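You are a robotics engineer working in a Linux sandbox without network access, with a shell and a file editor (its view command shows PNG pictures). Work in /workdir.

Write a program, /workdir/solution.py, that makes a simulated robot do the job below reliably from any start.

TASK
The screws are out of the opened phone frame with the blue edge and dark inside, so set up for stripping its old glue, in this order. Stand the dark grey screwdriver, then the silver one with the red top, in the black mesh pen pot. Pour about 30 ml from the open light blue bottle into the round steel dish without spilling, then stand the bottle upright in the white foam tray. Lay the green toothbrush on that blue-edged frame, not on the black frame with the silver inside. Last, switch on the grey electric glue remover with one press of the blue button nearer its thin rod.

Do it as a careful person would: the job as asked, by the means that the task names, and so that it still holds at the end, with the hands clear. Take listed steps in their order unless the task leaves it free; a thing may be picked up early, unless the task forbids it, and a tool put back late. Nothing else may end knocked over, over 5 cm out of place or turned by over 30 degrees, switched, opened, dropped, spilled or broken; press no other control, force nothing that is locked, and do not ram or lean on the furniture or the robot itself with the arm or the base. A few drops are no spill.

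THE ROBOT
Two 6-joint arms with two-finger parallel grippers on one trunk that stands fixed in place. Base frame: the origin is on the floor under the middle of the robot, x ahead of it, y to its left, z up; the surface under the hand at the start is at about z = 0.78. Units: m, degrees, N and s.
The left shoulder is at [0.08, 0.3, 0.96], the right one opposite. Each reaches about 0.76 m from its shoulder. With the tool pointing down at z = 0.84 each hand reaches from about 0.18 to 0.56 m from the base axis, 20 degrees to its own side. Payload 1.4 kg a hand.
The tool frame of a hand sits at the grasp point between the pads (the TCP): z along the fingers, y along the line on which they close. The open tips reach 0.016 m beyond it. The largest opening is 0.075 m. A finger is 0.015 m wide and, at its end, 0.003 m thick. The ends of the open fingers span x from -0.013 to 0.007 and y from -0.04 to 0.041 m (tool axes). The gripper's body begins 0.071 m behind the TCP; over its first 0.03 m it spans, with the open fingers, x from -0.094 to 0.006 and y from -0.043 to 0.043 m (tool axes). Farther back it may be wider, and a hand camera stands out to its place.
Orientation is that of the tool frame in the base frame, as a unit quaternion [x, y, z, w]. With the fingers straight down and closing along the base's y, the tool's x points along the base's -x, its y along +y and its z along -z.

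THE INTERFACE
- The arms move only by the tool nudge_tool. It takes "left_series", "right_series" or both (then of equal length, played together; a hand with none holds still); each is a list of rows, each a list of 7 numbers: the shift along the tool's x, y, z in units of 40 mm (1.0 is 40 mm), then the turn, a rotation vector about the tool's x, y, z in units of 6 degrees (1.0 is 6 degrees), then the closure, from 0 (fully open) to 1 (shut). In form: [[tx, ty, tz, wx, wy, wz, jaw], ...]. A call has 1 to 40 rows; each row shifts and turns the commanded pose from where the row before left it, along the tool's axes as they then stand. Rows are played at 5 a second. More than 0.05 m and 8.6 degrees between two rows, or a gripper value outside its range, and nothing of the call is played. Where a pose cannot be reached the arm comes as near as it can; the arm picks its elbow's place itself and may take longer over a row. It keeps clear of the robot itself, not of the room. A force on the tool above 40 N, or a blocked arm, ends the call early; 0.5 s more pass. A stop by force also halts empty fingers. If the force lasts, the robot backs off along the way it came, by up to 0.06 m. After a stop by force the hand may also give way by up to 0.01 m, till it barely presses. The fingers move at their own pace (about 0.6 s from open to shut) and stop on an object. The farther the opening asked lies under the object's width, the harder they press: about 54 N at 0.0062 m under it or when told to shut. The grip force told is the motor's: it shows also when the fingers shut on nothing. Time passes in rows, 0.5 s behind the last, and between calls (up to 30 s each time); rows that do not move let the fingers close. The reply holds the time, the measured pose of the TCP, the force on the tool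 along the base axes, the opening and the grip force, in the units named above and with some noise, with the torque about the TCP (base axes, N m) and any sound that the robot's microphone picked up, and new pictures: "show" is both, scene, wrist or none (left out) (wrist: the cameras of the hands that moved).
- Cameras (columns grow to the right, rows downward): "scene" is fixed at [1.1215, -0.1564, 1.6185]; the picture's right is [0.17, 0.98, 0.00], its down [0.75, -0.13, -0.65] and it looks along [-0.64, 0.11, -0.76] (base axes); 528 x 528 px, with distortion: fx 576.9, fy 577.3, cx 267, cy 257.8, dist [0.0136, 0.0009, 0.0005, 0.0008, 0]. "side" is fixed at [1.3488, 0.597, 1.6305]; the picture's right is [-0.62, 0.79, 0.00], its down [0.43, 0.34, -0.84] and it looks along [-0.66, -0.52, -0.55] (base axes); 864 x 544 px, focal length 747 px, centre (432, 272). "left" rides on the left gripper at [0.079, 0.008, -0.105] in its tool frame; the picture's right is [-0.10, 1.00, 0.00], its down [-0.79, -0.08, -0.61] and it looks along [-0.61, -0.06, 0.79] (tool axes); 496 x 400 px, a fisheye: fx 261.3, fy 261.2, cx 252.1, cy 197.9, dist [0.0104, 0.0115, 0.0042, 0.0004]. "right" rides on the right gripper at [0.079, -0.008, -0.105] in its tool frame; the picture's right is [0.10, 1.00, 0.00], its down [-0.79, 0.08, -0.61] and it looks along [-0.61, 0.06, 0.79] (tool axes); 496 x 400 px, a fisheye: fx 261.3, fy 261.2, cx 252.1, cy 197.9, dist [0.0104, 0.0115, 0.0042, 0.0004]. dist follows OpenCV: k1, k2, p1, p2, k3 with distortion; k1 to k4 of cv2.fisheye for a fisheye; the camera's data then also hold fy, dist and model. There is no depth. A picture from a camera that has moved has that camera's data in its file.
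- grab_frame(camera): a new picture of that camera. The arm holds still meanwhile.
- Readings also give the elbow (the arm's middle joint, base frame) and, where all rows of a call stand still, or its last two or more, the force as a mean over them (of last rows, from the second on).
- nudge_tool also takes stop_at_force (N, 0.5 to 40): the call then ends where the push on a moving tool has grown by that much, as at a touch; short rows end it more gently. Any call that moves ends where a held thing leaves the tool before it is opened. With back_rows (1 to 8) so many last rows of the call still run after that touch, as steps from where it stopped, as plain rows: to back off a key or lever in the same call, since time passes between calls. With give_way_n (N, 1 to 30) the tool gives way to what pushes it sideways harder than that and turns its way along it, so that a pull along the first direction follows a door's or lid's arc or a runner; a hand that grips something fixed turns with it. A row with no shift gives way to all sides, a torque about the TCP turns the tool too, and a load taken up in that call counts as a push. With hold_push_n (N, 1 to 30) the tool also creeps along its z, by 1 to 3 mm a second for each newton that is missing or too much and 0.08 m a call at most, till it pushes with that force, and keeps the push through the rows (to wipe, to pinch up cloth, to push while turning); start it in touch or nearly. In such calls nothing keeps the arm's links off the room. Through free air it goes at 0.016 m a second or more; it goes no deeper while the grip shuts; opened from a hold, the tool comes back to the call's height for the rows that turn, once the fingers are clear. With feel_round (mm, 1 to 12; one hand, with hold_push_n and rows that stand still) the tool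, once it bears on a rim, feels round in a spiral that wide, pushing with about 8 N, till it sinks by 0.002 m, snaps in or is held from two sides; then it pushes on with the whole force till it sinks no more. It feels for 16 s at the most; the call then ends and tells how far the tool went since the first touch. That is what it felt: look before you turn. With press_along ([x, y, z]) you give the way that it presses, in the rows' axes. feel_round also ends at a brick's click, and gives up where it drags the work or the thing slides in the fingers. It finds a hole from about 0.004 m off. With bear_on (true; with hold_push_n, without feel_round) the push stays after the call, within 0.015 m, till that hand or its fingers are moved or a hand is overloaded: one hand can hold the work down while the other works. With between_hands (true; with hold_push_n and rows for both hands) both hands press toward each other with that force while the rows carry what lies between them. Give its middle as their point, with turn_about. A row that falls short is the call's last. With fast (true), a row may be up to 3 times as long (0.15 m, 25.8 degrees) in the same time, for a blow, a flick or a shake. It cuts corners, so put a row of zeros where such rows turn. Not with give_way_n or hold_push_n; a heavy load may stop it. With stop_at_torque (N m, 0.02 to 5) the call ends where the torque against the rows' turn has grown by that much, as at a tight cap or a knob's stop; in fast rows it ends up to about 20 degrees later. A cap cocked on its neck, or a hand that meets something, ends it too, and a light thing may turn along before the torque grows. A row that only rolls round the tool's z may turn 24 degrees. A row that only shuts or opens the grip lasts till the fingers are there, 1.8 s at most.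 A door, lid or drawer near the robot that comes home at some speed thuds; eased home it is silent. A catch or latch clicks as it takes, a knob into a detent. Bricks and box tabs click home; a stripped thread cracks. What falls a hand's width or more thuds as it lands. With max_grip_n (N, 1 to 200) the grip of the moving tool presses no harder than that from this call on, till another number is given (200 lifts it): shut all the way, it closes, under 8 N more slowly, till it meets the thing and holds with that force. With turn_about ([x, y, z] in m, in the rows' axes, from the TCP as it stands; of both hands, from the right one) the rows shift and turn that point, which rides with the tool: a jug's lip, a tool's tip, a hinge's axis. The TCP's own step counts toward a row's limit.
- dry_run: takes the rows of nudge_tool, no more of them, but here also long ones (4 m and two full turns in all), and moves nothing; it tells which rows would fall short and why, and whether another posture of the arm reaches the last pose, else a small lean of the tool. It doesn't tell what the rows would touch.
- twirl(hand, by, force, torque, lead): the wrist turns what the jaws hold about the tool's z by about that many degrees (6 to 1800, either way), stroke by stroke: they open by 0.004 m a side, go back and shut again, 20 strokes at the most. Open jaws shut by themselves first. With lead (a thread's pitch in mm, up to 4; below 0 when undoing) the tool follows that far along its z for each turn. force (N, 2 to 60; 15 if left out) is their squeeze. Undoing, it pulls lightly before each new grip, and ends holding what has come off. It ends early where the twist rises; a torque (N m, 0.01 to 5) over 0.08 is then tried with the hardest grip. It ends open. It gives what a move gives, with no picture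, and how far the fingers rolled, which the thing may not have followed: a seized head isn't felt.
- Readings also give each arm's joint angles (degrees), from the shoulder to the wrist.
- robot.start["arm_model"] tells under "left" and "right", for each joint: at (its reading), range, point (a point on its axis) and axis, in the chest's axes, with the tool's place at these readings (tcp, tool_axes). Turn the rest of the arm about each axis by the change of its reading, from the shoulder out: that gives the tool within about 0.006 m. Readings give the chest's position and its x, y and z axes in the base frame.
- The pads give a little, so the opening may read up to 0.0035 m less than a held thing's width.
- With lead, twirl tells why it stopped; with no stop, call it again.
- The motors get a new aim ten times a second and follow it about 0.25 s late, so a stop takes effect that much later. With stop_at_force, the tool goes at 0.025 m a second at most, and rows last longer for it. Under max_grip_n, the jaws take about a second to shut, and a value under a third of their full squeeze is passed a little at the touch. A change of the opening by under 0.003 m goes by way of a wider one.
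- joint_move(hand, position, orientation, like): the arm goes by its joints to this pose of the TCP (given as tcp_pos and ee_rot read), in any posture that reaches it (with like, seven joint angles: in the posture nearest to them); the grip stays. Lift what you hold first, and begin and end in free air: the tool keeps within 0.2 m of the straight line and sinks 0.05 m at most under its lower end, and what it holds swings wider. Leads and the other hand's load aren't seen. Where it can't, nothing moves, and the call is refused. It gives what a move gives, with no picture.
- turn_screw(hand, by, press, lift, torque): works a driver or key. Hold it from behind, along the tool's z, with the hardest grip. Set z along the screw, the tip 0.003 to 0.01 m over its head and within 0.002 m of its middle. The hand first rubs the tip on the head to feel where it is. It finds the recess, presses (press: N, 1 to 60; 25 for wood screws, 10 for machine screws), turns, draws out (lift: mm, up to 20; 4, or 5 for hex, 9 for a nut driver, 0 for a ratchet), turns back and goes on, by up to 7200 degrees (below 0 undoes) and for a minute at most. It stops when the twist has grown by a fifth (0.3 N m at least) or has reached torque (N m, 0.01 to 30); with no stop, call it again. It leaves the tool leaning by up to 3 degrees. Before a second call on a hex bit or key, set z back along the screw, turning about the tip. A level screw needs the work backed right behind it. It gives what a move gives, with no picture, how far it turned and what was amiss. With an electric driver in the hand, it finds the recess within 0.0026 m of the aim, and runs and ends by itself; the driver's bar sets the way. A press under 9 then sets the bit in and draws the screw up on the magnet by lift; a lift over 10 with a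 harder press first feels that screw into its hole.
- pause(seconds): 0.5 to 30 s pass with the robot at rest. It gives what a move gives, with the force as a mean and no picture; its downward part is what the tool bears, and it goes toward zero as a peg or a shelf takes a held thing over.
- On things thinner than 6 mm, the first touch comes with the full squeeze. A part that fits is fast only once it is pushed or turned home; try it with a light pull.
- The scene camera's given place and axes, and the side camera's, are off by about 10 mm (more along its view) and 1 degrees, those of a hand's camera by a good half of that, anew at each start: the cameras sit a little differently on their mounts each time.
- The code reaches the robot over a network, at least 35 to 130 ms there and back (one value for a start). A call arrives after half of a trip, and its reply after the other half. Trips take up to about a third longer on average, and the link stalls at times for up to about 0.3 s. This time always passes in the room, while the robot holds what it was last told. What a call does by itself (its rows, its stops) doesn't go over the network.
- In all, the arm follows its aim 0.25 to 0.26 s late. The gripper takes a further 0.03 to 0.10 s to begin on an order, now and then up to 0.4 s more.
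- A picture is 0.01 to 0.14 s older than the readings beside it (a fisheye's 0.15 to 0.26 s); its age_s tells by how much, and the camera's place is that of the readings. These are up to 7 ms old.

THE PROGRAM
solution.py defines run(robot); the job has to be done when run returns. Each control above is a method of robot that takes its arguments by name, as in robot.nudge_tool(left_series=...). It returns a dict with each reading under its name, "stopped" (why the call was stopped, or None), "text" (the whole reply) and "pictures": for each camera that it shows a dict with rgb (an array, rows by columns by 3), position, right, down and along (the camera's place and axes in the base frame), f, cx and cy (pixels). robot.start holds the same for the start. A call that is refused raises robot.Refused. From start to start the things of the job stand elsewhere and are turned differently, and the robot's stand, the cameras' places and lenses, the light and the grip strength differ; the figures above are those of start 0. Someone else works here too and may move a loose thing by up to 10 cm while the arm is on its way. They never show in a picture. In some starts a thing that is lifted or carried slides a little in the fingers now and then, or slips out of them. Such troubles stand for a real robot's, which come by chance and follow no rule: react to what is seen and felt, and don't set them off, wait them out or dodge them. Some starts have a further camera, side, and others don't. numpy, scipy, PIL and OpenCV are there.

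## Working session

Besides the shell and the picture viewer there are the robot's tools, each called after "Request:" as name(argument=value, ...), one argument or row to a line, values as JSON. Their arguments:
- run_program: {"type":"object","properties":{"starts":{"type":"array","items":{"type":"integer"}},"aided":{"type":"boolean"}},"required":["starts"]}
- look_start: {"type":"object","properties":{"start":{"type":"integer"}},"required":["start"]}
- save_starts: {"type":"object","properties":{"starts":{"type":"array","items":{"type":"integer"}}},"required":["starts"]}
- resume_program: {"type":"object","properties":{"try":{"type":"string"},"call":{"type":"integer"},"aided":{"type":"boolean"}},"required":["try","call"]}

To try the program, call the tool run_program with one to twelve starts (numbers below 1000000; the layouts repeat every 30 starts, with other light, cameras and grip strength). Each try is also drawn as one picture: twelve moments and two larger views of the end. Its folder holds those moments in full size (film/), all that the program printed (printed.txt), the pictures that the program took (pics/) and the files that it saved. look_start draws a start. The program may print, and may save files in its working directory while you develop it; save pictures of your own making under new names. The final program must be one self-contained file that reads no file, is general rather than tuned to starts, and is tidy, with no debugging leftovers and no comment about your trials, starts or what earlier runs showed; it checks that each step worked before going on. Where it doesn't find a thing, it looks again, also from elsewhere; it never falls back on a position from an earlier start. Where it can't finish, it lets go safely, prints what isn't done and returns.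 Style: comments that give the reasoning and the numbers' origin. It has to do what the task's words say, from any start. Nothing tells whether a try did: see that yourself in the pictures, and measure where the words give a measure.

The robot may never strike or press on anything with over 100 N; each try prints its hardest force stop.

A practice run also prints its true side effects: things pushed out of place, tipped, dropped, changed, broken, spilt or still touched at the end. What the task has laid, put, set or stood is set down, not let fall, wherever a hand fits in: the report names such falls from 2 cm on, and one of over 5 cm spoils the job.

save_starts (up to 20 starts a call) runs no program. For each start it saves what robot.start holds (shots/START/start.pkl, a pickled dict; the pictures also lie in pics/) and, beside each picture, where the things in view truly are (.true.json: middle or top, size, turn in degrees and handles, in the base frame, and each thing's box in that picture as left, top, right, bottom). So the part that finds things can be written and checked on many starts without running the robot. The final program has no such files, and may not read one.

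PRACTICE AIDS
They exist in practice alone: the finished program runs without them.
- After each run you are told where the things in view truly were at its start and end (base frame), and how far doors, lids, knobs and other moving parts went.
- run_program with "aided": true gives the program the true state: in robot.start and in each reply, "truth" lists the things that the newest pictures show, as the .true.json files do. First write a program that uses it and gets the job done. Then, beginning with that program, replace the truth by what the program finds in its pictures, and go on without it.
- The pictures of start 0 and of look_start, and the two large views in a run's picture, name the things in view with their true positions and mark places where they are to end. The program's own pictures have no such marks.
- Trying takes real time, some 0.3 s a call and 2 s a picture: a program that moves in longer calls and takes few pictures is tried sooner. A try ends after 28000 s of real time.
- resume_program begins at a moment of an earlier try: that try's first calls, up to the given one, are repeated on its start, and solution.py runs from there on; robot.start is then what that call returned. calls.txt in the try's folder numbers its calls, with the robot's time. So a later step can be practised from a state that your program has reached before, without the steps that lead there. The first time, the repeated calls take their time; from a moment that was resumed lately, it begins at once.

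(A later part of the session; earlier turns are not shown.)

```bash
cd /workdir; cat src/a_geometry.py src/c_motion.py
```

```text
from contextlib import contextmanager

import cv2
import numpy as np
from scipy import ndimage, sparse
from scipy.optimize import differential_evolution
from scipy.sparse import csgraph
from scipy.sparse.linalg import spsolve
from scipy.spatial.transform import Rotation

BENCH = 0.78        # height of the work surface, from the robot's description
FULL_OPEN = 0.075   # the gripper's largest opening
UP = np.array([0.0, 0.0, 1.0])
SIDES = ("left", "right")


class Setback(Exception):
    """A step did not work out; the message tells why."""


# ---------------------------------------------------------------------------
# Geometry. A pose is a 4 x 4 matrix; most helpers take whole stacks of them.
# ---------------------------------------------------------------------------

def unit(v):
    v = np.asarray(v, float)
    return v / np.linalg.norm(v, axis=-1, keepdims=True)


def skew(v):
    half = np.zeros(v.shape[:-1] + (3, 3))
    half[..., 1, 0], half[..., 0, 2], half[..., 2, 1] = v[..., 2], v[..., 1], v[..., 0]
    return half - half.swapaxes(-1, -2)


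def pose(rotation=np.eye(3), position=np.zeros(3)):
    rotation, position = np.asarray(rotation, float), np.asarray(position, float)
    out = np.zeros(np.broadcast_shapes(rotation.shape[:-2], position.shape[:-1]) + (4, 4))
    out[..., :3, :3], out[..., :3, 3], out[..., 3, 3] = rotation, position, 1
    return out


def shift(x=0.0, y=0.0, z=0.0):
    return pose(position=np.stack(np.broadcast_arrays(x, y, z), -1))


def turn(axis, angle):
    """A turn by `angle` (radians) about the axis "x", "y" or "z", or about a unit vector."""
    k = skew(np.eye(3)["xyz".index(axis)] if isinstance(axis, str) else axis)
    angle = np.asarray(angle, float)[..., None, None]
    return pose(np.eye(3) + np.sin(angle) * k + (1 - np.cos(angle)) * (k @ k))


def twist(six):
    """The pose for a rotation vector followed by a position."""
    return pose(Rotation.from_rotvec(six[:3]).as_matrix(), six[3:])


def rotvec(frame):
    return Rotation.from_matrix(frame[..., :3, :3]).as_rotvec()


def inverse(frame):
    back = frame[..., :3, :3].swapaxes(-1, -2)
    return pose(back, -(back @ frame[..., :3, 3:])[..., 0])


def apply(frame, points):
    return points @ frame[..., :3, :3].swapaxes(-1, -2) + frame[..., None, :3, 3]


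def from_axes(axes, position):
    """The pose with these (rounded) x, y and z axes."""
    u, _, v = np.linalg.svd(np.array(axes, float).T)
    return pose(u @ v, position)


def blend(a, b, part):
    """The pose `part` of the way from a to b, along a straight line and the shortest turn."""
    swing = Rotation.from_rotvec(part * rotvec(inverse(a) @ b)).as_matrix()
    return pose(a[:3, :3] @ swing, a[:3, 3] + part * (b[:3, 3] - a[:3, 3]))


def heading(frame):
    """The direction of a frame's x axis, seen from above."""
    return np.arctan2(frame[..., 1, 0], frame[..., 0, 0])


def apart(a, b):
    return np.linalg.norm(a[..., :3, 3] - b[..., :3, 3], axis=-1)


def alike(a, b, distance, angle):
    return apart(a, b) < distance and np.linalg.norm(rotvec(inverse(a) @ b)) < angle


def drift(a, b):
    """How far a thing has moved between two poses, at its worst end."""
    ends = np.array([[-0.06, 0, 0], [0.06, 0, 0]])
    return np.linalg.norm(apply(a, ends) - apply(b, ends), axis=-1).max(-1)


def combinations(*choices):
    """One flat array for each choice; together they list every combination."""
    return [grid.ravel() for grid in np.meshgrid(*choices, indexing="ij")]


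DOWN = turn("y", np.pi)   # fingers straight down, closing along y


class Chain:
    """One arm's kinematics in the base frame, from the robot's own arm model."""

    JOINTS = [0, 1, 3, 4, 5, 6]   # the third of the seven listed joints does not exist on this arm

    def __init__(self, start, side):
        model = start["arm_model"][side]
        chest = from_axes(start["chest axes"], start["chest position"])
        self.at = np.radians(model["at"])[self.JOINTS]
        self.limits = np.radians(model["range"])[self.JOINTS]
        self.points = apply(chest, np.array(model["point"])[self.JOINTS])
        self.axes = unit(np.array(model["axis"])[self.JOINTS]) @ chest[:3, :3].T
        self.home = chest @ from_axes(model["tool_axes"], model["tcp"])
        # The closed-form inverse needs the link sizes. They are read off in a square posture:
        # the arm ahead, the upper arm upright and the hand straight down.
        self.square = np.radians([0, 0, 90, 90, 90, 0])
        points, axes = self.joints(self.square)
        self.tool = self.forward(self.square)
        self.base, self.shoulder = points[0], points[1]
        self.upper, self.fore = points[2] - points[1], points[3] - points[2]
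        self.drop = points[3, 2] - points[4, 2]
        self.wrist = apply(inverse(self.tool), np.array([[*points[5, :2], points[4, 2]]]))[0]
        self.signs = np.sign([axes[0, 2], axes[4, 0], axes[5, 2]])

    def links(self, q):
        """How each link is displaced from the model's posture."""
        out, total = [], np.eye(4)
        for j in range(6):
            step = turn(self.axes[j], q[..., j] - self.at[j])
            step[..., :3, 3] = self.points[j] - step[..., :3, :3] @ self.points[j]
            total = total @ step
            out.append(total)
        return np.stack(out, -3)

    def forward(self, q):
        return self.links(q)[..., 5, :, :] @ self.home

    def joints(self, q):
        """A point on each joint's axis, and the axis."""
        links = self.links(q)
        return (apply(links, self.points[:, None])[..., 0, :],
                (links[..., :3, :3] @ self.axes[..., None])[..., 0])

    def outreach(self, q):
        """How far the wrist lies ahead of the base's axis; over it, the arm would have to whirl round."""
        shoulder, elbow, pitch = np.moveaxis(np.cumsum((q - self.square)[..., 1:4], -1), -1, 0)
        return (self.shoulder[0] - self.base[0] - self.drop * np.sin(pitch)
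                + sum(link[0] * np.cos(angle) + link[2] * np.sin(angle)
                      for link, angle in ((self.upper, shoulder), (self.fore, elbow))))

    def backward(self, tool):
        """Joint angles, elbow up, for a tool pose; NaN where the arm is too short."""
        wrist = apply(tool, self.wrist[None])[..., 0, :] - self.base
        bearing = np.arctan2(wrist[..., 1], wrist[..., 0])
        local = turn("z", -bearing) @ tool
        pitch = np.arctan2(local[..., 0, 2], local[..., 2, 2]) % (2 * np.pi)
        yaw = np.arcsin(np.clip(local[..., 1, 2], -1, 1))
        rest = turn("x", -yaw) @ turn("y", np.pi - pitch) @ local @ inverse(self.tool)
        roll = np.arctan2(rest[..., 1, 0], rest[..., 0, 0])
        offset = self.shoulder - self.base
        out = np.hypot(wrist[..., 0], wrist[..., 1]) - offset[0] - self.drop * np.sin(pitch)
        high = wrist[..., 2] - offset[2] - self.drop * np.cos(pitch)
        a, b = np.linalg.norm(self.upper), np.linalg.norm(self.fore)
        with np.errstate(invalid="ignore"):
            bend = np.arccos((out ** 2 + high ** 2 - a * a - b * b) / (2 * a * b))
        lean = np.arctan2(out, high) - np.arctan2(b * np.sin(bend), a + b * np.cos(bend))
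        shoulder = lean - np.arctan2(self.upper[0], self.upper[2])
        elbow = lean + bend - np.arctan2(self.fore[0], self.fore[2]) - shoulder
        return self.square + np.stack([bearing * self.signs[0], shoulder, elbow,
                                       pitch - np.pi - shoulder - elbow,
                                       yaw * self.signs[1], roll * self.signs[2]], -1)


# ---------------------------------------------------------------------------
# The hand's shape, in the tool frame
# ---------------------------------------------------------------------------

TIP = 0.016   # how far the fingertips reach beyond the TCP
# A finger is a triangular plate with its straight edge on the camera's side. Sections of it,
# measured in the hand cameras' pictures: z, the x of its slanted edge, its thickness.
FINGER = np.array([[TIP, -0.004, 0.003], [0.004, -0.012, 0.004], [-0.016, -0.026, 0.009],
                   [-0.039, -0.048, 0.017], [-0.052, -0.066, 0.024], [-0.060, -0.094, 0.025]])
FINGER_EDGE = 0.006


def finger_points(opening, sign, count=12):
    """Points on the four long edges of one finger and down the middle of its back."""
    z = np.linspace(TIP, FINGER[-1, 0], count)
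    slant, thick = (np.interp(-z, -FINGER[:, 0], FINGER[:, k]) for k in (1, 2))
    edge = np.full(count, FINGER_EDGE)
    lines = [(edge, 0 * z), (slant, 0 * z), (edge, thick), (slant, thick / 2), ((edge + slant) / 2, thick)]
    return np.vstack([np.c_[x, sign * (opening / 2 + y), z] for x, y in lines])


# ---------------------------------------------------------------------------
# What the arms must keep clear of
# ---------------------------------------------------------------------------

def balls(points, radius):
    """Rows of x, y, z and radius: the form in which all moving shapes are checked."""
    points = np.asarray(points, float)
    return np.concatenate([points, np.broadcast_to(radius, points.shape[:-1])[..., None]], -1)


def carried(frame, shape):
    """A shape of balls given in a frame, in the base frame."""
    return balls(apply(frame, shape[..., :3]), shape[..., 3])


def gap_between(a, b):
    """The least gap between two shapes (or stacks of shapes) of balls."""
    apart = np.linalg.norm(a[..., :, None, :3] - b[..., None, :, :3], axis=-1)
    return (apart - a[..., :, None, 3] - b[..., None, :, 3]).min((-1, -2))


def gap_to_tube(shape, centre, radius, height, wall):
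    """The least gap to an upright tube on the bench; a wall thicker than the radius makes it solid."""
    off = np.linalg.norm(shape[..., :2] - centre[:2], axis=-1)
    aside = np.maximum(off - radius, radius - wall - off)
    above = shape[..., 2] - BENCH - height
    outside = np.hypot(np.maximum(aside, 0), np.maximum(above, 0))
    return (outside + np.minimum(np.maximum(aside, above), 0) - shape[..., 3]).min(-1)


def soft_least(terms):
    """Close to the least of the terms, but it also gains a little from each of the others."""
    return np.where(terms.min(0) > 0, (np.maximum(terms, 1e-6) ** -4).sum(0) ** -0.25, terms.min(0))


class Room:
    """A cautious height map of the bench, plus the tall things of the job as exact shapes."""

    CELL = 0.008
    FLAT, TALLEST = 0.025, 0.26   # phones and tools lying down; a spray can

    def __init__(self):
        self.xs, self.ys = np.arange(-0.1, 1.0, self.CELL), np.arange(-0.95, 0.95, self.CELL)
        self.zs = np.arange(0, self.TALLEST + 0.1, self.CELL)
        # name -> centre, radius, height, wall; the first is the post in the middle of the beam
        self.tubes = {"post": (np.zeros(2), 0.05, 1.0, 0.05)}
        self.shapes = {}   # name -> balls
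        self.set_heights(np.full((len(self.xs), len(self.ys)), self.TALLEST))

    def carve(self, views):
        """Wherever a camera sees the bench or its mat through a point, that point is free."""
        levels = self.zs[self.zs < self.TALLEST]
        grid = plan_grid(self.xs, self.ys, BENCH)
        hull, votes = np.full(grid.shape[:2], self.TALLEST), np.zeros(grid.shape[:2], int)
        for view in views:
            ground = cv2.erode(view.shows(GROUND), np.ones((3, 3)))
            free = np.array([view.sample(ground, grid + z * UP) > 0.9 for z in levels])
            hull = np.minimum(hull, np.where(free.any(0), levels[free.argmax(0)], self.TALLEST))
            votes += free[0]
        # Beside the bench no bench is seen either, but nothing stands there.
        top = np.zeros(votes.shape, np.uint8)
        seen = cv2.erode((votes >= 2).astype(np.uint8), np.ones((3, 3)))
        cv2.fillConvexPoly(top, cv2.convexHull(cv2.findNonZero(seen)), 1)
        hull = ndimage.grey_opening(hull * top, 3)
        # Over a flat thing the carving leaves a tent, which rises no steeper than the cameras look
        # down. Only what is steeper or higher than that counts as tall.
        inward = ndimage.distance_transform_edt(hull > 0, sampling=self.CELL)
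        tall = ndimage.binary_dilation(hull > np.minimum(0.045 + inward, 0.12), iterations=5)
        self.set_heights(np.where(tall, hull, np.minimum(hull, self.FLAT)))

    def set_heights(self, heights):
        self.heights = heights
        solid = self.zs <= heights[..., None]
        self.distance = ndimage.distance_transform_edt(~solid, sampling=self.CELL).astype(np.float32)

    def note_tube(self, name, centre, radius, height, wall):
        """Keep an exact shape for this thing, in place of its coarse outline in the height map."""
        self.tubes[name] = centre, radius, height, wall
        near = np.hypot(self.xs[:, None] - centre[0], self.ys - centre[1]) < radius + 0.03
        if self.heights[near].max(initial=0) > self.FLAT:
            self.set_heights(np.where(near, np.minimum(self.heights, self.FLAT), self.heights))

    @contextmanager
    def wary(self):
        """Meanwhile the pot and the bottle count as 10 cm wider all round, since someone may have moved them."""
        tubes, top = self.tubes, 0.135   # as high as the longer screwdriver in the pot
        self.tubes = {name: (tube[0], tube[1] + 0.1, top, 1.0) if 0.05 < tube[2] < top else tube
                      for name, tube in tubes.items()}
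        try:
            yield
        finally:
            self.tubes = tubes

    def gap(self, shape, skip=(), over=0.0):
        """The least gap of a shape to the room; the height map counts only from `over` upward."""
        cells = (shape[..., :3] - [self.xs[0], self.ys[0], BENCH - over]) / self.CELL
        distance = ndimage.map_coordinates(self.distance, np.moveaxis(cells, -1, 0), order=1, mode="nearest")
        gaps = [(distance - shape[..., 3]).min(-1)]
        gaps += [gap_to_tube(shape, *tube) for name, tube in self.tubes.items() if name not in skip]
        gaps += [gap_between(shape, other) for name, other in self.shapes.items() if name not in skip]
        return np.min(gaps, 0)


# ---------------------------------------------------------------------------
# One arm: its moves are planned in true poses and sent in the poses that it reads
# ---------------------------------------------------------------------------

# The gripper's body, its motors, and the camera on its stalk (tool frame).
HAND = np.vstack([balls(np.stack(combinations([-0.082, -0.044, -0.006], [-0.032, 0, 0.032], -0.08), 1), 0.017),
                  [[-0.044, 0, -0.115, 0.035], [-0.044, 0, -0.165, 0.04], [-0.085, 0, -0.105, 0.02],
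                   [0.035, 0, -0.118, 0.012], [0.083, 0, -0.112, 0.026]]])
# Two corners of the beam that carries the arms, with the berth that the robot gives it (by dry runs).
BEAM = np.array([[-0.17, -0.45, 0.6], [0.175, 0.45, 0.875]])
NOTHING = np.zeros((0, 4))
# Paces, as metres and degrees in a row.
STEADY, LOADED, GENTLE, CREEP = (0.04, 8.0), (0.025, 5.0), (0.012, 3.0), (0.006, 1.5)
SAFE_TILT = np.radians(56)   # the bottle's narrow neck keeps even a full load in up to about 70 degrees


class Arm:
    def __init__(self, robot, side, survey, room):
        self.robot, self.side, self.survey, self.room = robot, side, survey, room
        self.chain, self.reply = survey.chains[side], robot.start
        self.other = None
        self.aim = self.told             # the commanded pose, which the rows add up from
        self.opening = self.width        # the commanded opening
        self.random = np.random.default_rng(0)
        self.carry(None)

    def carry(self, thing, hold=np.eye(4)):
        """Note what the hand holds, and that thing's pose in the tool frame."""
        self.thing, self.hold = thing, hold
        self.load = carried(hold, thing.shape) if thing else NOTHING

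    # -- readings

    @property
    def told(self):
        return pose(Rotation.from_quat(self.reply[self.side + "_ee_rot"]).as_matrix(),
                    self.reply[self.side + "_tcp_pos"])

    @property
    def tool(self):
        return self.survey.correct(self.side, self.told)

    @property
    def q(self):
        return np.radians(self.reply[self.side + "_joint angles"])[Chain.JOINTS] + self.survey.offsets[self.side]

    @property
    def width(self):
        return self.reply[self.side + "_grip_width"]

    def look(self):
        """A picture from this hand, once it is at rest (the pictures are up to 0.26 s old)."""
        self.send([self.aim], show="wrist")
        picture = self.reply["pictures"][self.side]
        view = self.survey.place(View(self.side, picture, self.told, self.width))
        return view.hide(np.vstack([carried(self.tool, self.load), self.other.bulk()]))

    def bulk(self):
        """Balls that cover the whole arm and its load."""
        fingers = balls(np.vstack([finger_points(self.width, sign, 6) for sign in (-1, 1)]), 0.008)
        return np.vstack([self.limbs(self.q), carried(self.tool, np.vstack([HAND, fingers, self.load]))])

    # -- checks on postures; q may be a whole stack of them

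    def slack(self, q):
        """How far (radians) the joints stay from their ends and from the postures where they jump."""
        told = q - self.survey.offsets[self.side]
        low = self.chain.limits[:, 0].copy()
        low[2] = np.radians(25)   # the arm is fully stretched at 14 degrees
        ends = np.minimum(told - low, self.chain.limits[:, 1] - told).min(-1)
        return np.nan_to_num(np.minimum(ends, 5 * (self.chain.outreach(told) - 0.04)), nan=-1)

    def limbs(self, q):
        """Balls along the upper arm and the forearm, and for the wrist's motor."""
        points, _ = self.chain.joints(q)
        wrist = apply(self.chain.forward(q), self.chain.wrist[None])[..., 0, :]
        part = np.linspace(0, 1, 5)[:, None]
        runs = [points[..., k, None, :] * (1 - part) + points[..., k + 1, None, :] * part for k in (1, 2)]
        return balls(np.concatenate([*runs, (wrist + 1.7 * (points[..., 4, :] - wrist))[..., None, :]], -2), 0.04)

    def gaps(self, q, opening=None, load=None, skip=(), working=False):
        """The least gaps of the arm, the hand, and the fingers with the load; below 0 where the robot would balk.

        When `working`, the fingers and the load may come down among flat things (up to 4 cm).
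        """
        tool, limbs = self.chain.forward(q), self.limbs(q)
        opening, load = self.width if opening is None else opening, self.load if load is None else load
        fingers = balls(np.vstack([finger_points(opening, sign, 10) for sign in (-1, 1)]), 0.0)
        hand, slim = carried(tool, HAND), np.concatenate([carried(tool, fingers), carried(tool, load)], -2)
        whole = np.concatenate([hand, slim[..., ::7, :], limbs[..., -1:, :]], -2)
        to_beam = np.linalg.norm(whole[..., :3] - np.clip(whole[..., :3], *BEAM), axis=-1) - whole[..., 3]
        own = np.min([to_beam.min(-1), gap_between(whole, limbs[..., :4, :]) - 0.02,
                      gap_between(whole[..., len(HAND) - 1:-1, :], limbs[..., 4:9, :]) - 0.015], 0)
        others = np.vstack([self.other.limbs(self.other.q), carried(self.other.tool, HAND[-5:]),
                            carried(self.other.tool, np.array([[0, 0, -0.02, 0.05]]))])
        arm = np.minimum(self.room.gap(limbs[..., 4:, :]),
                         gap_between(np.concatenate([whole, limbs[..., 4:, :]], -2), others) - 0.02)
        return np.array([np.where(own > 0, arm, np.minimum(arm, own)), self.room.gap(hand),
                         self.room.gap(slim, skip, 0.04 if working else 0.0)])

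    def gap(self, q, opening=None):
        """The least gap of all; below 0 also where an open bottle in the hand would lean too far."""
        gap = self.gaps(q, opening).min(0)
        if self.thing and self.thing.spills:
            margin = (self.chain.forward(q) @ self.hold)[..., 2, 2] - np.cos(SAFE_TILT)
            gap = np.where(margin > 0, gap, np.minimum(gap, 0.2 * margin))
        return gap

    def merit(self, legs):
        """How good each of many plans is: 0 is barely possible and 1 is comfortable.

        A leg is: tool poses (plans, steps, 4, 4), the opening, the load, and the things to be touched.
        """
        postures = [self.chain.backward(leg[0]) for leg in legs]
        slack = np.min([self.slack(q).min(-1) for q in postures], 0)
        merit = slack - 10
        possible = np.flatnonzero(slack > 0.03)[:500]
        for part in (possible[i:i + 100] for i in range(0, len(possible), 100)):
            terms = [slack[None, part] / 0.2]
            for q, (_, opening, load, skip) in zip(postures, legs):
                gaps = self.gaps(q[part], opening, load if load.ndim == 2 else load[part, None], skip, True)
                terms.append(np.maximum(gaps.min(-1), -0.1) / [[0.03], [0.02], [0.014]])
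            merit[part] = soft_least(np.vstack(terms))
        return merit

    # -- moves

    def rows(self, aims):
        """The rows that lead from the present commanded pose through these."""
        steps = inverse(np.array([self.aim, *aims[:-1]])) @ np.array(aims)
        closure = np.full(len(steps), np.clip(1 - self.opening / FULL_OPEN, 0, 1))
        return {self.side + "_series": np.c_[steps[:, :3, 3] / 0.04, np.degrees(rotvec(steps)) / 6, closure].tolist()}

    def send(self, aims, **options):
        """Play one row for each of these commanded poses."""
        for i in range(0, len(aims), 40):
            self.reply = self.robot.nudge_tool(**self.rows(aims[i:i + 40]), **options)
            self.aim = aims[i:i + 40][-1]
            trouble = self.reply["stopped"] or next((key for key in self.reply if "out of reach" in key), None)
            # The soft joints trail by up to 13 mm and 2.2 degrees. More means that the robot has
            # held the arm back to keep it clear of itself, which it does without a word.
            if not alike(self.told, self.aim, 0.024, 0.065):
                trouble = trouble or "held back"
            if trouble:
                self.regain_aim()
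                raise Setback(f"the {self.side} arm did not finish its move ({trouble})")

    def regain_aim(self):
        """After a stop the commanded pose is unknown; a move to where the hand is sets it anew."""
        self.aim = self.told
        try:
            self.reply = self.robot.joint_move(
                hand=self.side, position=list(self.reply[self.side + "_tcp_pos"]),
                orientation=list(self.reply[self.side + "_ee_rot"]), like=list(self.reply[self.side + "_joint angles"]))
        except self.robot.Refused:
            pass

    def aims(self, postures, pace):
        """Commanded poses through these true postures, in steps no longer than the pace."""
        told = np.vstack([self.chain.backward(self.aim), postures - self.survey.offsets[self.side]])
        told[0] = np.where(np.isnan(told[0]), told[1], told[0])
        dense = np.vstack([np.linspace(a, b, 2 + int(abs(b - a).max() / 0.02))[1:] for a, b in zip(told, told[1:])])
        dense = np.vstack([told[0], dense])
        tools = self.chain.forward(dense)
        steps = inverse(tools[:-1]) @ tools[1:]
        effort = np.max([np.linalg.norm(steps[:, :3, 3], axis=1) / pace[0],
                         np.degrees(np.linalg.norm(rotvec(steps), axis=1)) / pace[1],
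                         np.degrees(abs(np.diff(dense, axis=0)).max(1)) / (1.5 * pace[1])], 0)
        effort = np.r_[0, np.cumsum(effort + 1e-9)]
        marks = np.linspace(0, effort[-1], int(np.ceil(effort[-1])) + 1)[1:]
        return self.chain.forward(np.stack([np.interp(marks, effort, joint) for joint in dense.T], 1))

    def drive(self, postures, pace=STEADY, **options):
        self.send(self.aims(postures, pace), **options)

    def allowed(self, postures):
        """Whether the robot's own check against meeting itself passes this path."""
        aims = self.aims(postures, STEADY)
        aims = aims[np.unique(np.linspace(0, len(aims) - 1, 40).astype(int))]
        return not any("fall short" in key for key in self.robot.dry_run(**self.rows(aims)))

    def line(self, goal, pace=STEADY, **options):
        """Go straight to a true pose."""
        start = self.tool
        postures = self.chain.backward(np.array([blend(start, goal, part) for part in np.linspace(0, 1, 9)[1:]]))
        if self.slack(postures[-1]) < -0.02 or np.isnan(postures).any():
            raise Setback(f"the {self.side} arm cannot follow its path")
        self.drive(postures, pace, **options)

    def settle(self, goal, within=0.001):
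        """The soft joints stop some millimetres short; aim beyond the goal until the hand is there."""
        wanted, offsets = self.chain.backward(goal), self.survey.offsets[self.side]
        for _ in range(5):
            aim = self.chain.backward(self.aim) + 0.85 * (wanted - self.chain.backward(self.tool))
            # Friction and sag make up 13 mm and 2.2 degrees at most; a longer lead would be pressing on something.
            if apart(self.tool, goal) < within or not alike(*self.chain.forward(np.array([aim, wanted - offsets])), 0.016, 0.05):
                break
            self.drive([aim + offsets], GENTLE)
        return apart(self.tool, goal)

    def travel(self, goal):
        """Go to a true pose by a path of postures that keeps clear of everything."""
        start, end = self.q, self.chain.backward(goal)
        if self.slack(end) < 0:
            raise Setback(f"the {self.side} arm cannot reach its goal")
        ends = self.gap(np.array([start, end]))

        def berth(a, b):
            """The least gap on an edge; leaving and arriving at a tight spot does not count."""
            run = np.linspace(a, b, 3 + int(abs(b - a).max() / 0.04))
            gaps, tools = self.gap(run), self.chain.forward(run)
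            excused = np.min([ends[k] - 0.004 + 0.15 * apart(tools, tool) for k, tool in enumerate((self.tool, goal))], 0)
            return gaps[gaps < excused].min(initial=1) if self.slack(run[1:]).min() > -0.02 else -1

        # A roadmap of postures: above and behind both ends, then ever more scattered ones.
        nodes = [self.chain.backward(shift(z=rise) @ tool @ shift(z=-back)) for tool in (self.tool, goal)
                 for rise, back in ((0.05, 0), (0.11, 0), (0.04, 0.05))]
        nodes, berths = [start, end] + [q for q in nodes if self.slack(q) > 0], {}
        for wanted, scatter in zip(np.geomspace(0.03, 0.01, 14), np.linspace(0.1, 0.45, 14)):
            lengths = abs(np.array(nodes)[:, None] - nodes).max(-1) + 0.1
            while True:   # edges are checked only once they lie on the shortest route
                for edge, gap in berths.items():
                    lengths[edge] *= gap >= wanted
                before = csgraph.dijkstra(lengths, indices=0, return_predecessors=True)[1]
                if before[1] < 0:
                    break
                route = [1]
                while route[0]:
                    route.insert(0, before[route[0]])
                unchecked = [edge for edge in zip(route, route[1:]) if edge not in berths]
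                if not unchecked:
                    return self.drive(np.array(nodes)[route[1:]], LOADED if self.thing else STEADY)
                berths[unchecked[-1]] = berth(*(nodes[k] for k in unchecked[-1]))
            more = start + self.random.random((80, 1)) * (end - start)
            more += scatter * self.random.normal([0, -0.7, 0, -0.4, 0, 0], 1, more.shape)
            more = more[self.slack(more) > 0.05]
            nodes += list(more[self.gap(more) > 0.035][:3])
        raise Setback(f"the {self.side} arm finds no clear path")

    def grip(self, opening, **options):
        self.opening = opening
        self.send([self.aim], **options)
```

```bash
cd /workdir; cat src/f_cell.py src/g_ways.py
```

```text
# ---------------------------------------------------------------------------
# Getting to know the bench
# ---------------------------------------------------------------------------

class Cell:
    """The robot at its bench: both arms, the calibration and the obstacles."""

    def __init__(self, robot):
        self.robot, self.room = robot, Room()
        self.survey = Survey({side: Chain(robot.start, side) for side in SIDES})
        self.arms = {side: Arm(robot, side, self.survey, self.room) for side in SIDES}
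        self.arms["left"].other, self.arms["right"].other = self.arms["right"], self.arms["left"]
        self.fixed = [camera for camera in ("scene", "side") if camera in robot.start["pictures"]]

    def overview(self):
        """New pictures from the fixed cameras."""
        return [self.survey.place(View(camera, self.robot.grab_frame(camera=camera)["pictures"][camera]))
                for camera in self.fixed]

    def rest_pose(self, arm):
        """High and drawn in, where the hand hides nothing and is clear of the tallest thing."""
        return shift(0.27, arm.chain.base[1], BENCH + 0.33) @ turn("y", -0.6) @ DOWN

    def park(self, arm):
        if np.linalg.norm((arm.tool - self.rest_pose(arm))[:3, 3]) > 0.03:
            arm.travel(self.rest_pose(arm))

    def rise(self, arm):
        """Leave the start posture. Nothing is known of the bench yet, so the way is upward."""
        rest, straight = arm.chain.backward(self.rest_pose(arm)), arm.chain.backward(shift(z=0.04) @ arm.tool)
        # A tightly folded arm has its camera against itself: it leans back as a whole and stretches its wrist.
        folded = arm.q + np.radians([[0, -12, 0, 0, 0, 0], [0, -12, 0, -15, 0, 0]])
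        for first in (straight[None], folded):
            # The elbow has to open before the wrist bends.
            path = np.vstack([first, np.r_[rest[:3], min(first[-1, 3], rest[3]), rest[4:]], rest])
            if not np.isnan(path).any() and arm.allowed(path):
                return arm.drive(path)
        self.park(arm)

    def look_round(self, arm, count):
        """Take pictures of the bench from postures as unlike each other as possible."""
        survey = self.survey
        mine = [view for view in survey.views if view.camera == arm.side]
        tried = [np.nan_to_num(arm.chain.backward(view.tool)) for view in mine]
        size = 2500
        tools = (shift(*arm.chain.base[:2]) @ turn("z", arm.random.uniform(-1.3, 1.3, size))
                 @ shift(x=arm.random.uniform(0.25, 0.55, size), z=BENCH + arm.random.uniform(0.14, 0.36, size))
                 @ turn("y", -arm.random.uniform(-0.1, 0.7, size)) @ turn("x", arm.random.uniform(-0.45, 0.45, size))
                 @ DOWN @ turn("z", arm.random.uniform(-1.6, 1.6, size)))
        q = arm.chain.backward(tools)
        good = arm.slack(q) > 0.12
        good[good] = arm.gap(q[good], FULL_OPEN) > 0.035
        tools, q = tools[good], q[good]
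        # How many of the marks near this arm each picture would show, within 0.45 m and 45 degrees.
        marks = survey.marks[np.linalg.norm(survey.marks - arm.chain.base, axis=1) < 0.72]
        lines = apply(inverse(tools @ inverse(mine[0].tool) @ mine[0].frame), marks)
        far = np.linalg.norm(lines, axis=-1)
        shown = ((far < 0.45) & (lines[..., 2] > 0.7 * far) & (lines[..., 1] < 0)).sum(1)
        good = shown >= np.percentile(shown, 60)
        tools, q, chosen = tools[good], q[good], []
        for _ in range(count):
            unlike = np.linalg.norm((q[:, None] - np.array(tried)) * [1.3, 1.3, 1, 1, 1.3, 0.7], axis=-1).min(1)
            chosen.append(unlike.argmax())
            tried.append(q[chosen[-1]])
        arm.opening, views = FULL_OPEN, []
        while chosen:
            nearest = min(chosen, key=lambda k: abs(q[k] - arm.q).max())
            chosen.remove(nearest)
            arm.travel(tools[nearest])
            views.append(survey.add(arm.look()))
        return views

    def get_bearings(self):
        """Calibrate the cameras and the arms, and map the obstacles."""
        pictures = self.robot.start["pictures"]
        for arm in self.arms.values():
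            self.rise(arm)
        for view in self.overview():
            self.survey.add(view)
        for side, arm in self.arms.items():
            told = pose(Rotation.from_quat(self.robot.start[side + "_ee_rot"]).as_matrix(),
                        self.robot.start[side + "_tcp_pos"])
            self.survey.add(View(side, pictures[side], told, self.robot.start[side + "_grip_width"]))
        for side, arm in self.arms.items():
            self.look_round(arm, 4)             # above everything that could stand there
            self.room.carve(self.survey.views)
            self.look_round(arm, 3)             # lower, now that the obstacles are known
            self.survey.find_tips([view for view in self.survey.views if view.camera == side][1:])
            self.park(arm)
        self.room.carve(self.survey.views)

    def watch(self):
        """New pictures from the fixed cameras, without what the arms hide."""
        bulk = np.vstack([arm.bulk() for arm in self.arms.values()])
        return [view.hide(bulk) for view in self.overview()]

    def viewpoint(self, arms, point, slant, leeway=1.1, far=0.19, avoid=()):
        """An arm and its pose for a close view of a point: `slant` off the vertical, unlike those in `avoid`."""
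        options = []
        for size, farthest in ((1500, 1.6), (20000, 1.6), (20000, 2.6)):
            for arm in arms:
                draw = arm.random.uniform
                slants = draw(max(slant - leeway, 0), min(slant + leeway, 1.1), size * (12 if arm.thing else 1))[:60000]
                swing, roll = draw(-np.pi, np.pi, (2, len(slants)))
                ray, away = turn("z", swing) @ turn("y", slants), far * draw(1, farthest, len(slants))
                # The point is to lie in the picture's upper half, clear of the fingers and beside any load.
                beside = draw(0.45, 0.6, len(slants)) * np.sign(draw(-1, 1, len(slants))) * bool(arm.thing)
                tools = (pose(position=point) @ ray @ shift(z=away) @ turn("z", roll)
                         @ DOWN @ turn("x", beside) @ turn("y", 0.36) @ shift(-0.079, 0, 0.105))
                q = arm.chain.backward(tools)
                cost = (abs(slants - slant) + 4 * away + 0.1 * abs(q - arm.q).max(1) + 0.3 * bool(arm.thing)
                        + 6 * np.max([0 * away] + [ray[:, :3, 2] @ unit(view.eye - point) - 0.8 for view in avoid], 0))
                good = np.flatnonzero(arm.slack(q) > 0.08)
                if arm.thing and arm.thing.spills:
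                    good = good[(tools[good] @ arm.hold)[:, 2, 2] > np.cos(SAFE_TILT)]
                good = good[np.argsort(cost[good])[:600]]
                good = good[arm.gap(q[good], None if arm.thing else FULL_OPEN) > 0.03] if len(good) else good
                options += [(cost[k], arm, tools[k]) for k in good[:1]]
            if options:
                return min(options, key=lambda option: option[0])[1:]
        raise Setback("no hand can get a close view")

    def peek(self, point, slant=0.0, **options):
        """A close picture of a point, by whichever hand has the better view."""
        with self.room.wary():
            low = [arm for arm in self.arms.values() if arm.gap(arm.q) < 0.01]
        for arm in low:
            self.park(arm)
        with self.room.wary():
            arm, tool = self.viewpoint(self.arms.values(), point, slant, **options)
            self.park(arm.other)
            if not arm.thing:
                arm.opening = FULL_OPEN
            arm.travel(tool)
        return self.survey.tie(arm.look())


# ---------------------------------------------------------------------------
# Ways to grasp and to put down. Each is a function of a few free numbers, with their bounds.
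# ---------------------------------------------------------------------------

BOTTLE_LIP = np.array([0.009, 0, 0.12])
ENTRY_TILT = 50   # degrees; pouring begins and ends here, well before anything flows


def optimise(merit, bounds, random):
    """The numbers with the highest merit: one wide random search, then variations on the best."""
    low, high = np.array(bounds, float).T
    trials = random.uniform(low, high, (1000 * len(low), len(low)))
    for spread in np.geomspace(0.1, 0.012, 4 + len(low)):
        values = merit(trials.T)
        best = trials[np.argsort(-values)[:10]]
        if values.max() < -5:   # nothing is even within reach
            break
        trials = np.repeat(best, 20, 0) + spread * (high - low) * random.normal(size=(200, len(low)))
        leap = random.random(trials.shape) < 0.5 / len(low)
        trials = np.where(leap, random.uniform(low, high, trials.shape), np.clip(trials, low, high))
        trials[::20] = best
    return values.max(), best[0]


class Pinch:
    """Across a slim thing, with the hand tilted along it and the fingertips 1 mm over the bench."""

    def __init__(self, along, width, most_tilt):
        self.along, self.width, self.bounds = along, width, [(-min(most_tilt, 0.6), most_tilt), (0, 1)]

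    def tools(self, frame, tilt, flip):
        middle = (frame @ shift(x=self.along))[..., :3, 3]
        # Where the thing's axis crosses a finger's two edges, from the corner at the straight one.
        # The tip is 10 mm wide and the other edge slants by 0.59.
        up = middle[..., 2] - BENCH - 0.001 + 0.01 * np.minimum(np.sin(tilt), 0)
        ends = up * np.tan(tilt), (up - 0.01 * np.sin(tilt)) * np.tan(tilt - 0.59) - 0.01 * np.cos(tilt)
        return (pose(position=middle) @ turn("z", heading(frame) + np.pi * np.round(flip))
                @ shift(x=np.mean(ends, 0), z=-up) @ turn("y", -tilt) @ DOWN @ shift(x=-FINGER_EDGE, z=-TIP))

    def fingers(self, frame, views):
        """The opening and the sideways shift that fit between the thing and its neighbours."""
        half, edges = self.width / 2, []
        steps = half + np.arange(0.004, 0.024, 0.001)
        for sign in (-1, 1):
            points = apply(frame, plan_grid(self.along + np.array([-0.006, 0, 0.006]), sign * steps, 0))
            bare = np.max([view.sample(view.shows(GROUND), points).mean(0) for view in views], 0) > 0.5
            free = steps[np.argmin(np.r_[bare[:-1], False])]
            # The fingertip is 4 mm thick; it goes midway, but 3 to 9 mm from the thing.
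            edges.append(sign * np.clip((half + free - 0.004) / 2, half + 0.003, half + 0.009))
        return edges[1] - edges[0], np.mean(edges)


class Clasp:
    """Round the bottle's body, slanting down from any side.

    The grip is above its centre of mass, so that a slide can only make it tilt less.
    """

    width, bounds = 0.0365, [(-np.pi, np.pi), (0.8, 1.2), (0.06, 0.078)]

    def tools(self, frame, side, tilt, height):
        return (pose(position=frame[..., :3, 3]) @ turn("z", side) @ shift(z=height) @ turn("y", -tilt)
                @ DOWN @ shift(x=0.002, z=0.003))

    def fingers(self, frame, views):
        return FULL_OPEN, 0.0


# The screwdrivers are held at or just below their caps, so that their tips reach the pot's floor
# while the fingers are at its rim. To be turned round on the bench they are held in the middle.
GRASPS = {GREY_DRIVER: Pinch(-0.059, 0.0175, 0.75), SILVER_DRIVER: Pinch(0.026, 0.0094, 0.45),
          TOOTHBRUSH: Pinch(0.0, 0.015, 0.75), BOTTLE: Clasp()}
TURNING_GRASPS = {GREY_DRIVER: Pinch(0.005, 0.013, 0.6), SILVER_DRIVER: Pinch(0.05, 0.0094, 0.6)}


def standing(pot, model, direction, lean, spin, back, aside):
    """A screwdriver with its tip just over the pot's floor (4 mm thick), leaning toward `direction`."""
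    return (pose(position=pot[:3, 3]) @ turn("z", direction) @ shift(-back, aside, 0.006) @ turn("y", lean)
            @ turn("z", spin) @ turn("y", np.pi / 2) @ shift(x=-model.shape[-1, 0]))


def into_pot(pot, model):
    """Leaning a little, so that the hand stays outside the rim. The tip goes in midway, where it has most room."""
    def frames(*numbers):
        direction, lean, spin, back, aside = (np.asarray(number)[..., None] for number in numbers)
        rise = np.array([1, 0.25, 0])
        return shift(z=0.115 * rise) @ standing(pot, model, direction, lean, spin, back * (1 - rise), aside)
    aside = 0.0 if model is GREY_DRIVER else 0.022   # the second one goes beside the first
    return frames, [(-np.pi, np.pi), (0.2, 0.4), (-np.pi, np.pi), (0.005, 0.028), (-aside, aside)]


def onto_frame(frame):
    """Middle on middle and lengthwise, either way round; the frame's top is 11 mm over the bench."""
    def frames(flip, askew):
        laid = frame @ turn("z", np.pi * np.round(flip) + askew) @ shift(z=0.011 + 0.007)
        return laid[..., None, :, :] @ shift(z=np.array([0.04, 0]))
    return frames, [(0, 1), (-0.08, 0.08)]


def into_tray(tray):
    """Upright near the tray's middle; its floor is 4 mm over the bench."""
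    def frames(along, spin):
        return (tray @ shift(x=along, z=0.003) @ turn("z", spin))[..., None, :, :] @ shift(z=np.array([0.05, 0]))
    return frames, [(-0.025, 0.025), (-np.pi, np.pi)]


def onto_bench(places):
    """Down onto one of these resting poses."""
    def frames(number):
        return shift(z=np.array([0.05, 0])) @ places[np.asarray(number).astype(int)][..., None, :, :]
    return frames, [(0, len(places) - 0.01)]


def over_dish(dish):
    """Tilting about the lip, which stays 10 mm short of the dish's middle and as low as it can."""
    def frames(direction, spin, more_spin, height, tilts=(ENTRY_TILT, 65, 80, 96)):
        direction, spin, more_spin, height = (np.asarray(v)[..., None] for v in (direction, spin, more_spin, height))
        tilts = np.radians(tilts)
        # The foot stays 55 mm over the bench: the dish is 25 mm high and the arm may sag by 16 mm.
        lip = np.maximum(height, 0.055 + BOTTLE_LIP[2] * np.cos(tilts) + BOTTLE_LIP[0] * np.sin(tilts))
        return (pose(position=dish[:3, 3]) @ turn("z", direction) @ shift(x=-0.01, z=lip) @ turn("y", tilts)
                @ pose(position=-BOTTLE_LIP) @ turn("z", spin + more_spin * (tilts - 1.3)))
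    return frames, [(-np.pi, np.pi), (-np.pi, np.pi), (-0.6, 0.6), (0.066, 0.09)]


def stream_gap(tools, bottles):
    """How far the falling liquid stays beyond the fingers' tips or their slanted edges."""
    stream = apply(bottles, BOTTLE_LIP[None] * UP) - np.array([0.015, 0.035, 0.06])[:, None] * UP
    x, _, z = np.moveaxis(apply(inverse(tools), stream), -1, 0)
    return np.maximum(0.64 * z - 0.77 * x - 0.012, z - TIP).min((-1, -2))


def release_width(model):
    """How far the fingers open to let go: no wider than needed, as the pot's rim is close."""
    return 0.06 if model is BOTTLE else GRASPS[model].width + 0.012


def withdrawal(model, run):
    """The poses by which the open hand leaves, after it has put a thing down along `run`."""
    return run[..., (-1, 0), :, :] @ shift(z=-0.05 if model is BOTTLE else -0.015)


def carrying_merit(arm, model, hold, ways, numbers, before=()):
    """The merit of taking a thing along these ways; `hold` is its pose in the hand."""
    legs, load, terms = list(before), carried(hold, model.shape), []
    for frames, bounds in ways:
        things, numbers = frames(*numbers[:len(bounds)]), numbers[len(bounds):]
        run = things @ inverse(hold)[..., None, :, :]
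        legs.append((run, release_width(model), load, (model.name,)))
        if model.spills and things[0, -1, 2, 2] < 0.5:
            terms.append(stream_gap(run[:, 2:], things[:, 2:]) / 0.016)
        else:
            legs.append((withdrawal(model, run), release_width(model), NOTHING, (model.name,)))
    return soft_least(np.array([arm.merit(legs), *terms]))


def fetching_merit(arm, model, frame, tool, opening, ways, numbers):
    """The merit of grasping a thing at `frame` with the hand at `tool`, and then taking it along these ways."""
    taking = tool[:, None] @ shift(z=np.array([-0.06, 0])), opening, NOTHING, (model.name,)
    return carrying_merit(arm, model, inverse(tool) @ frame, ways, numbers, [taking])
```

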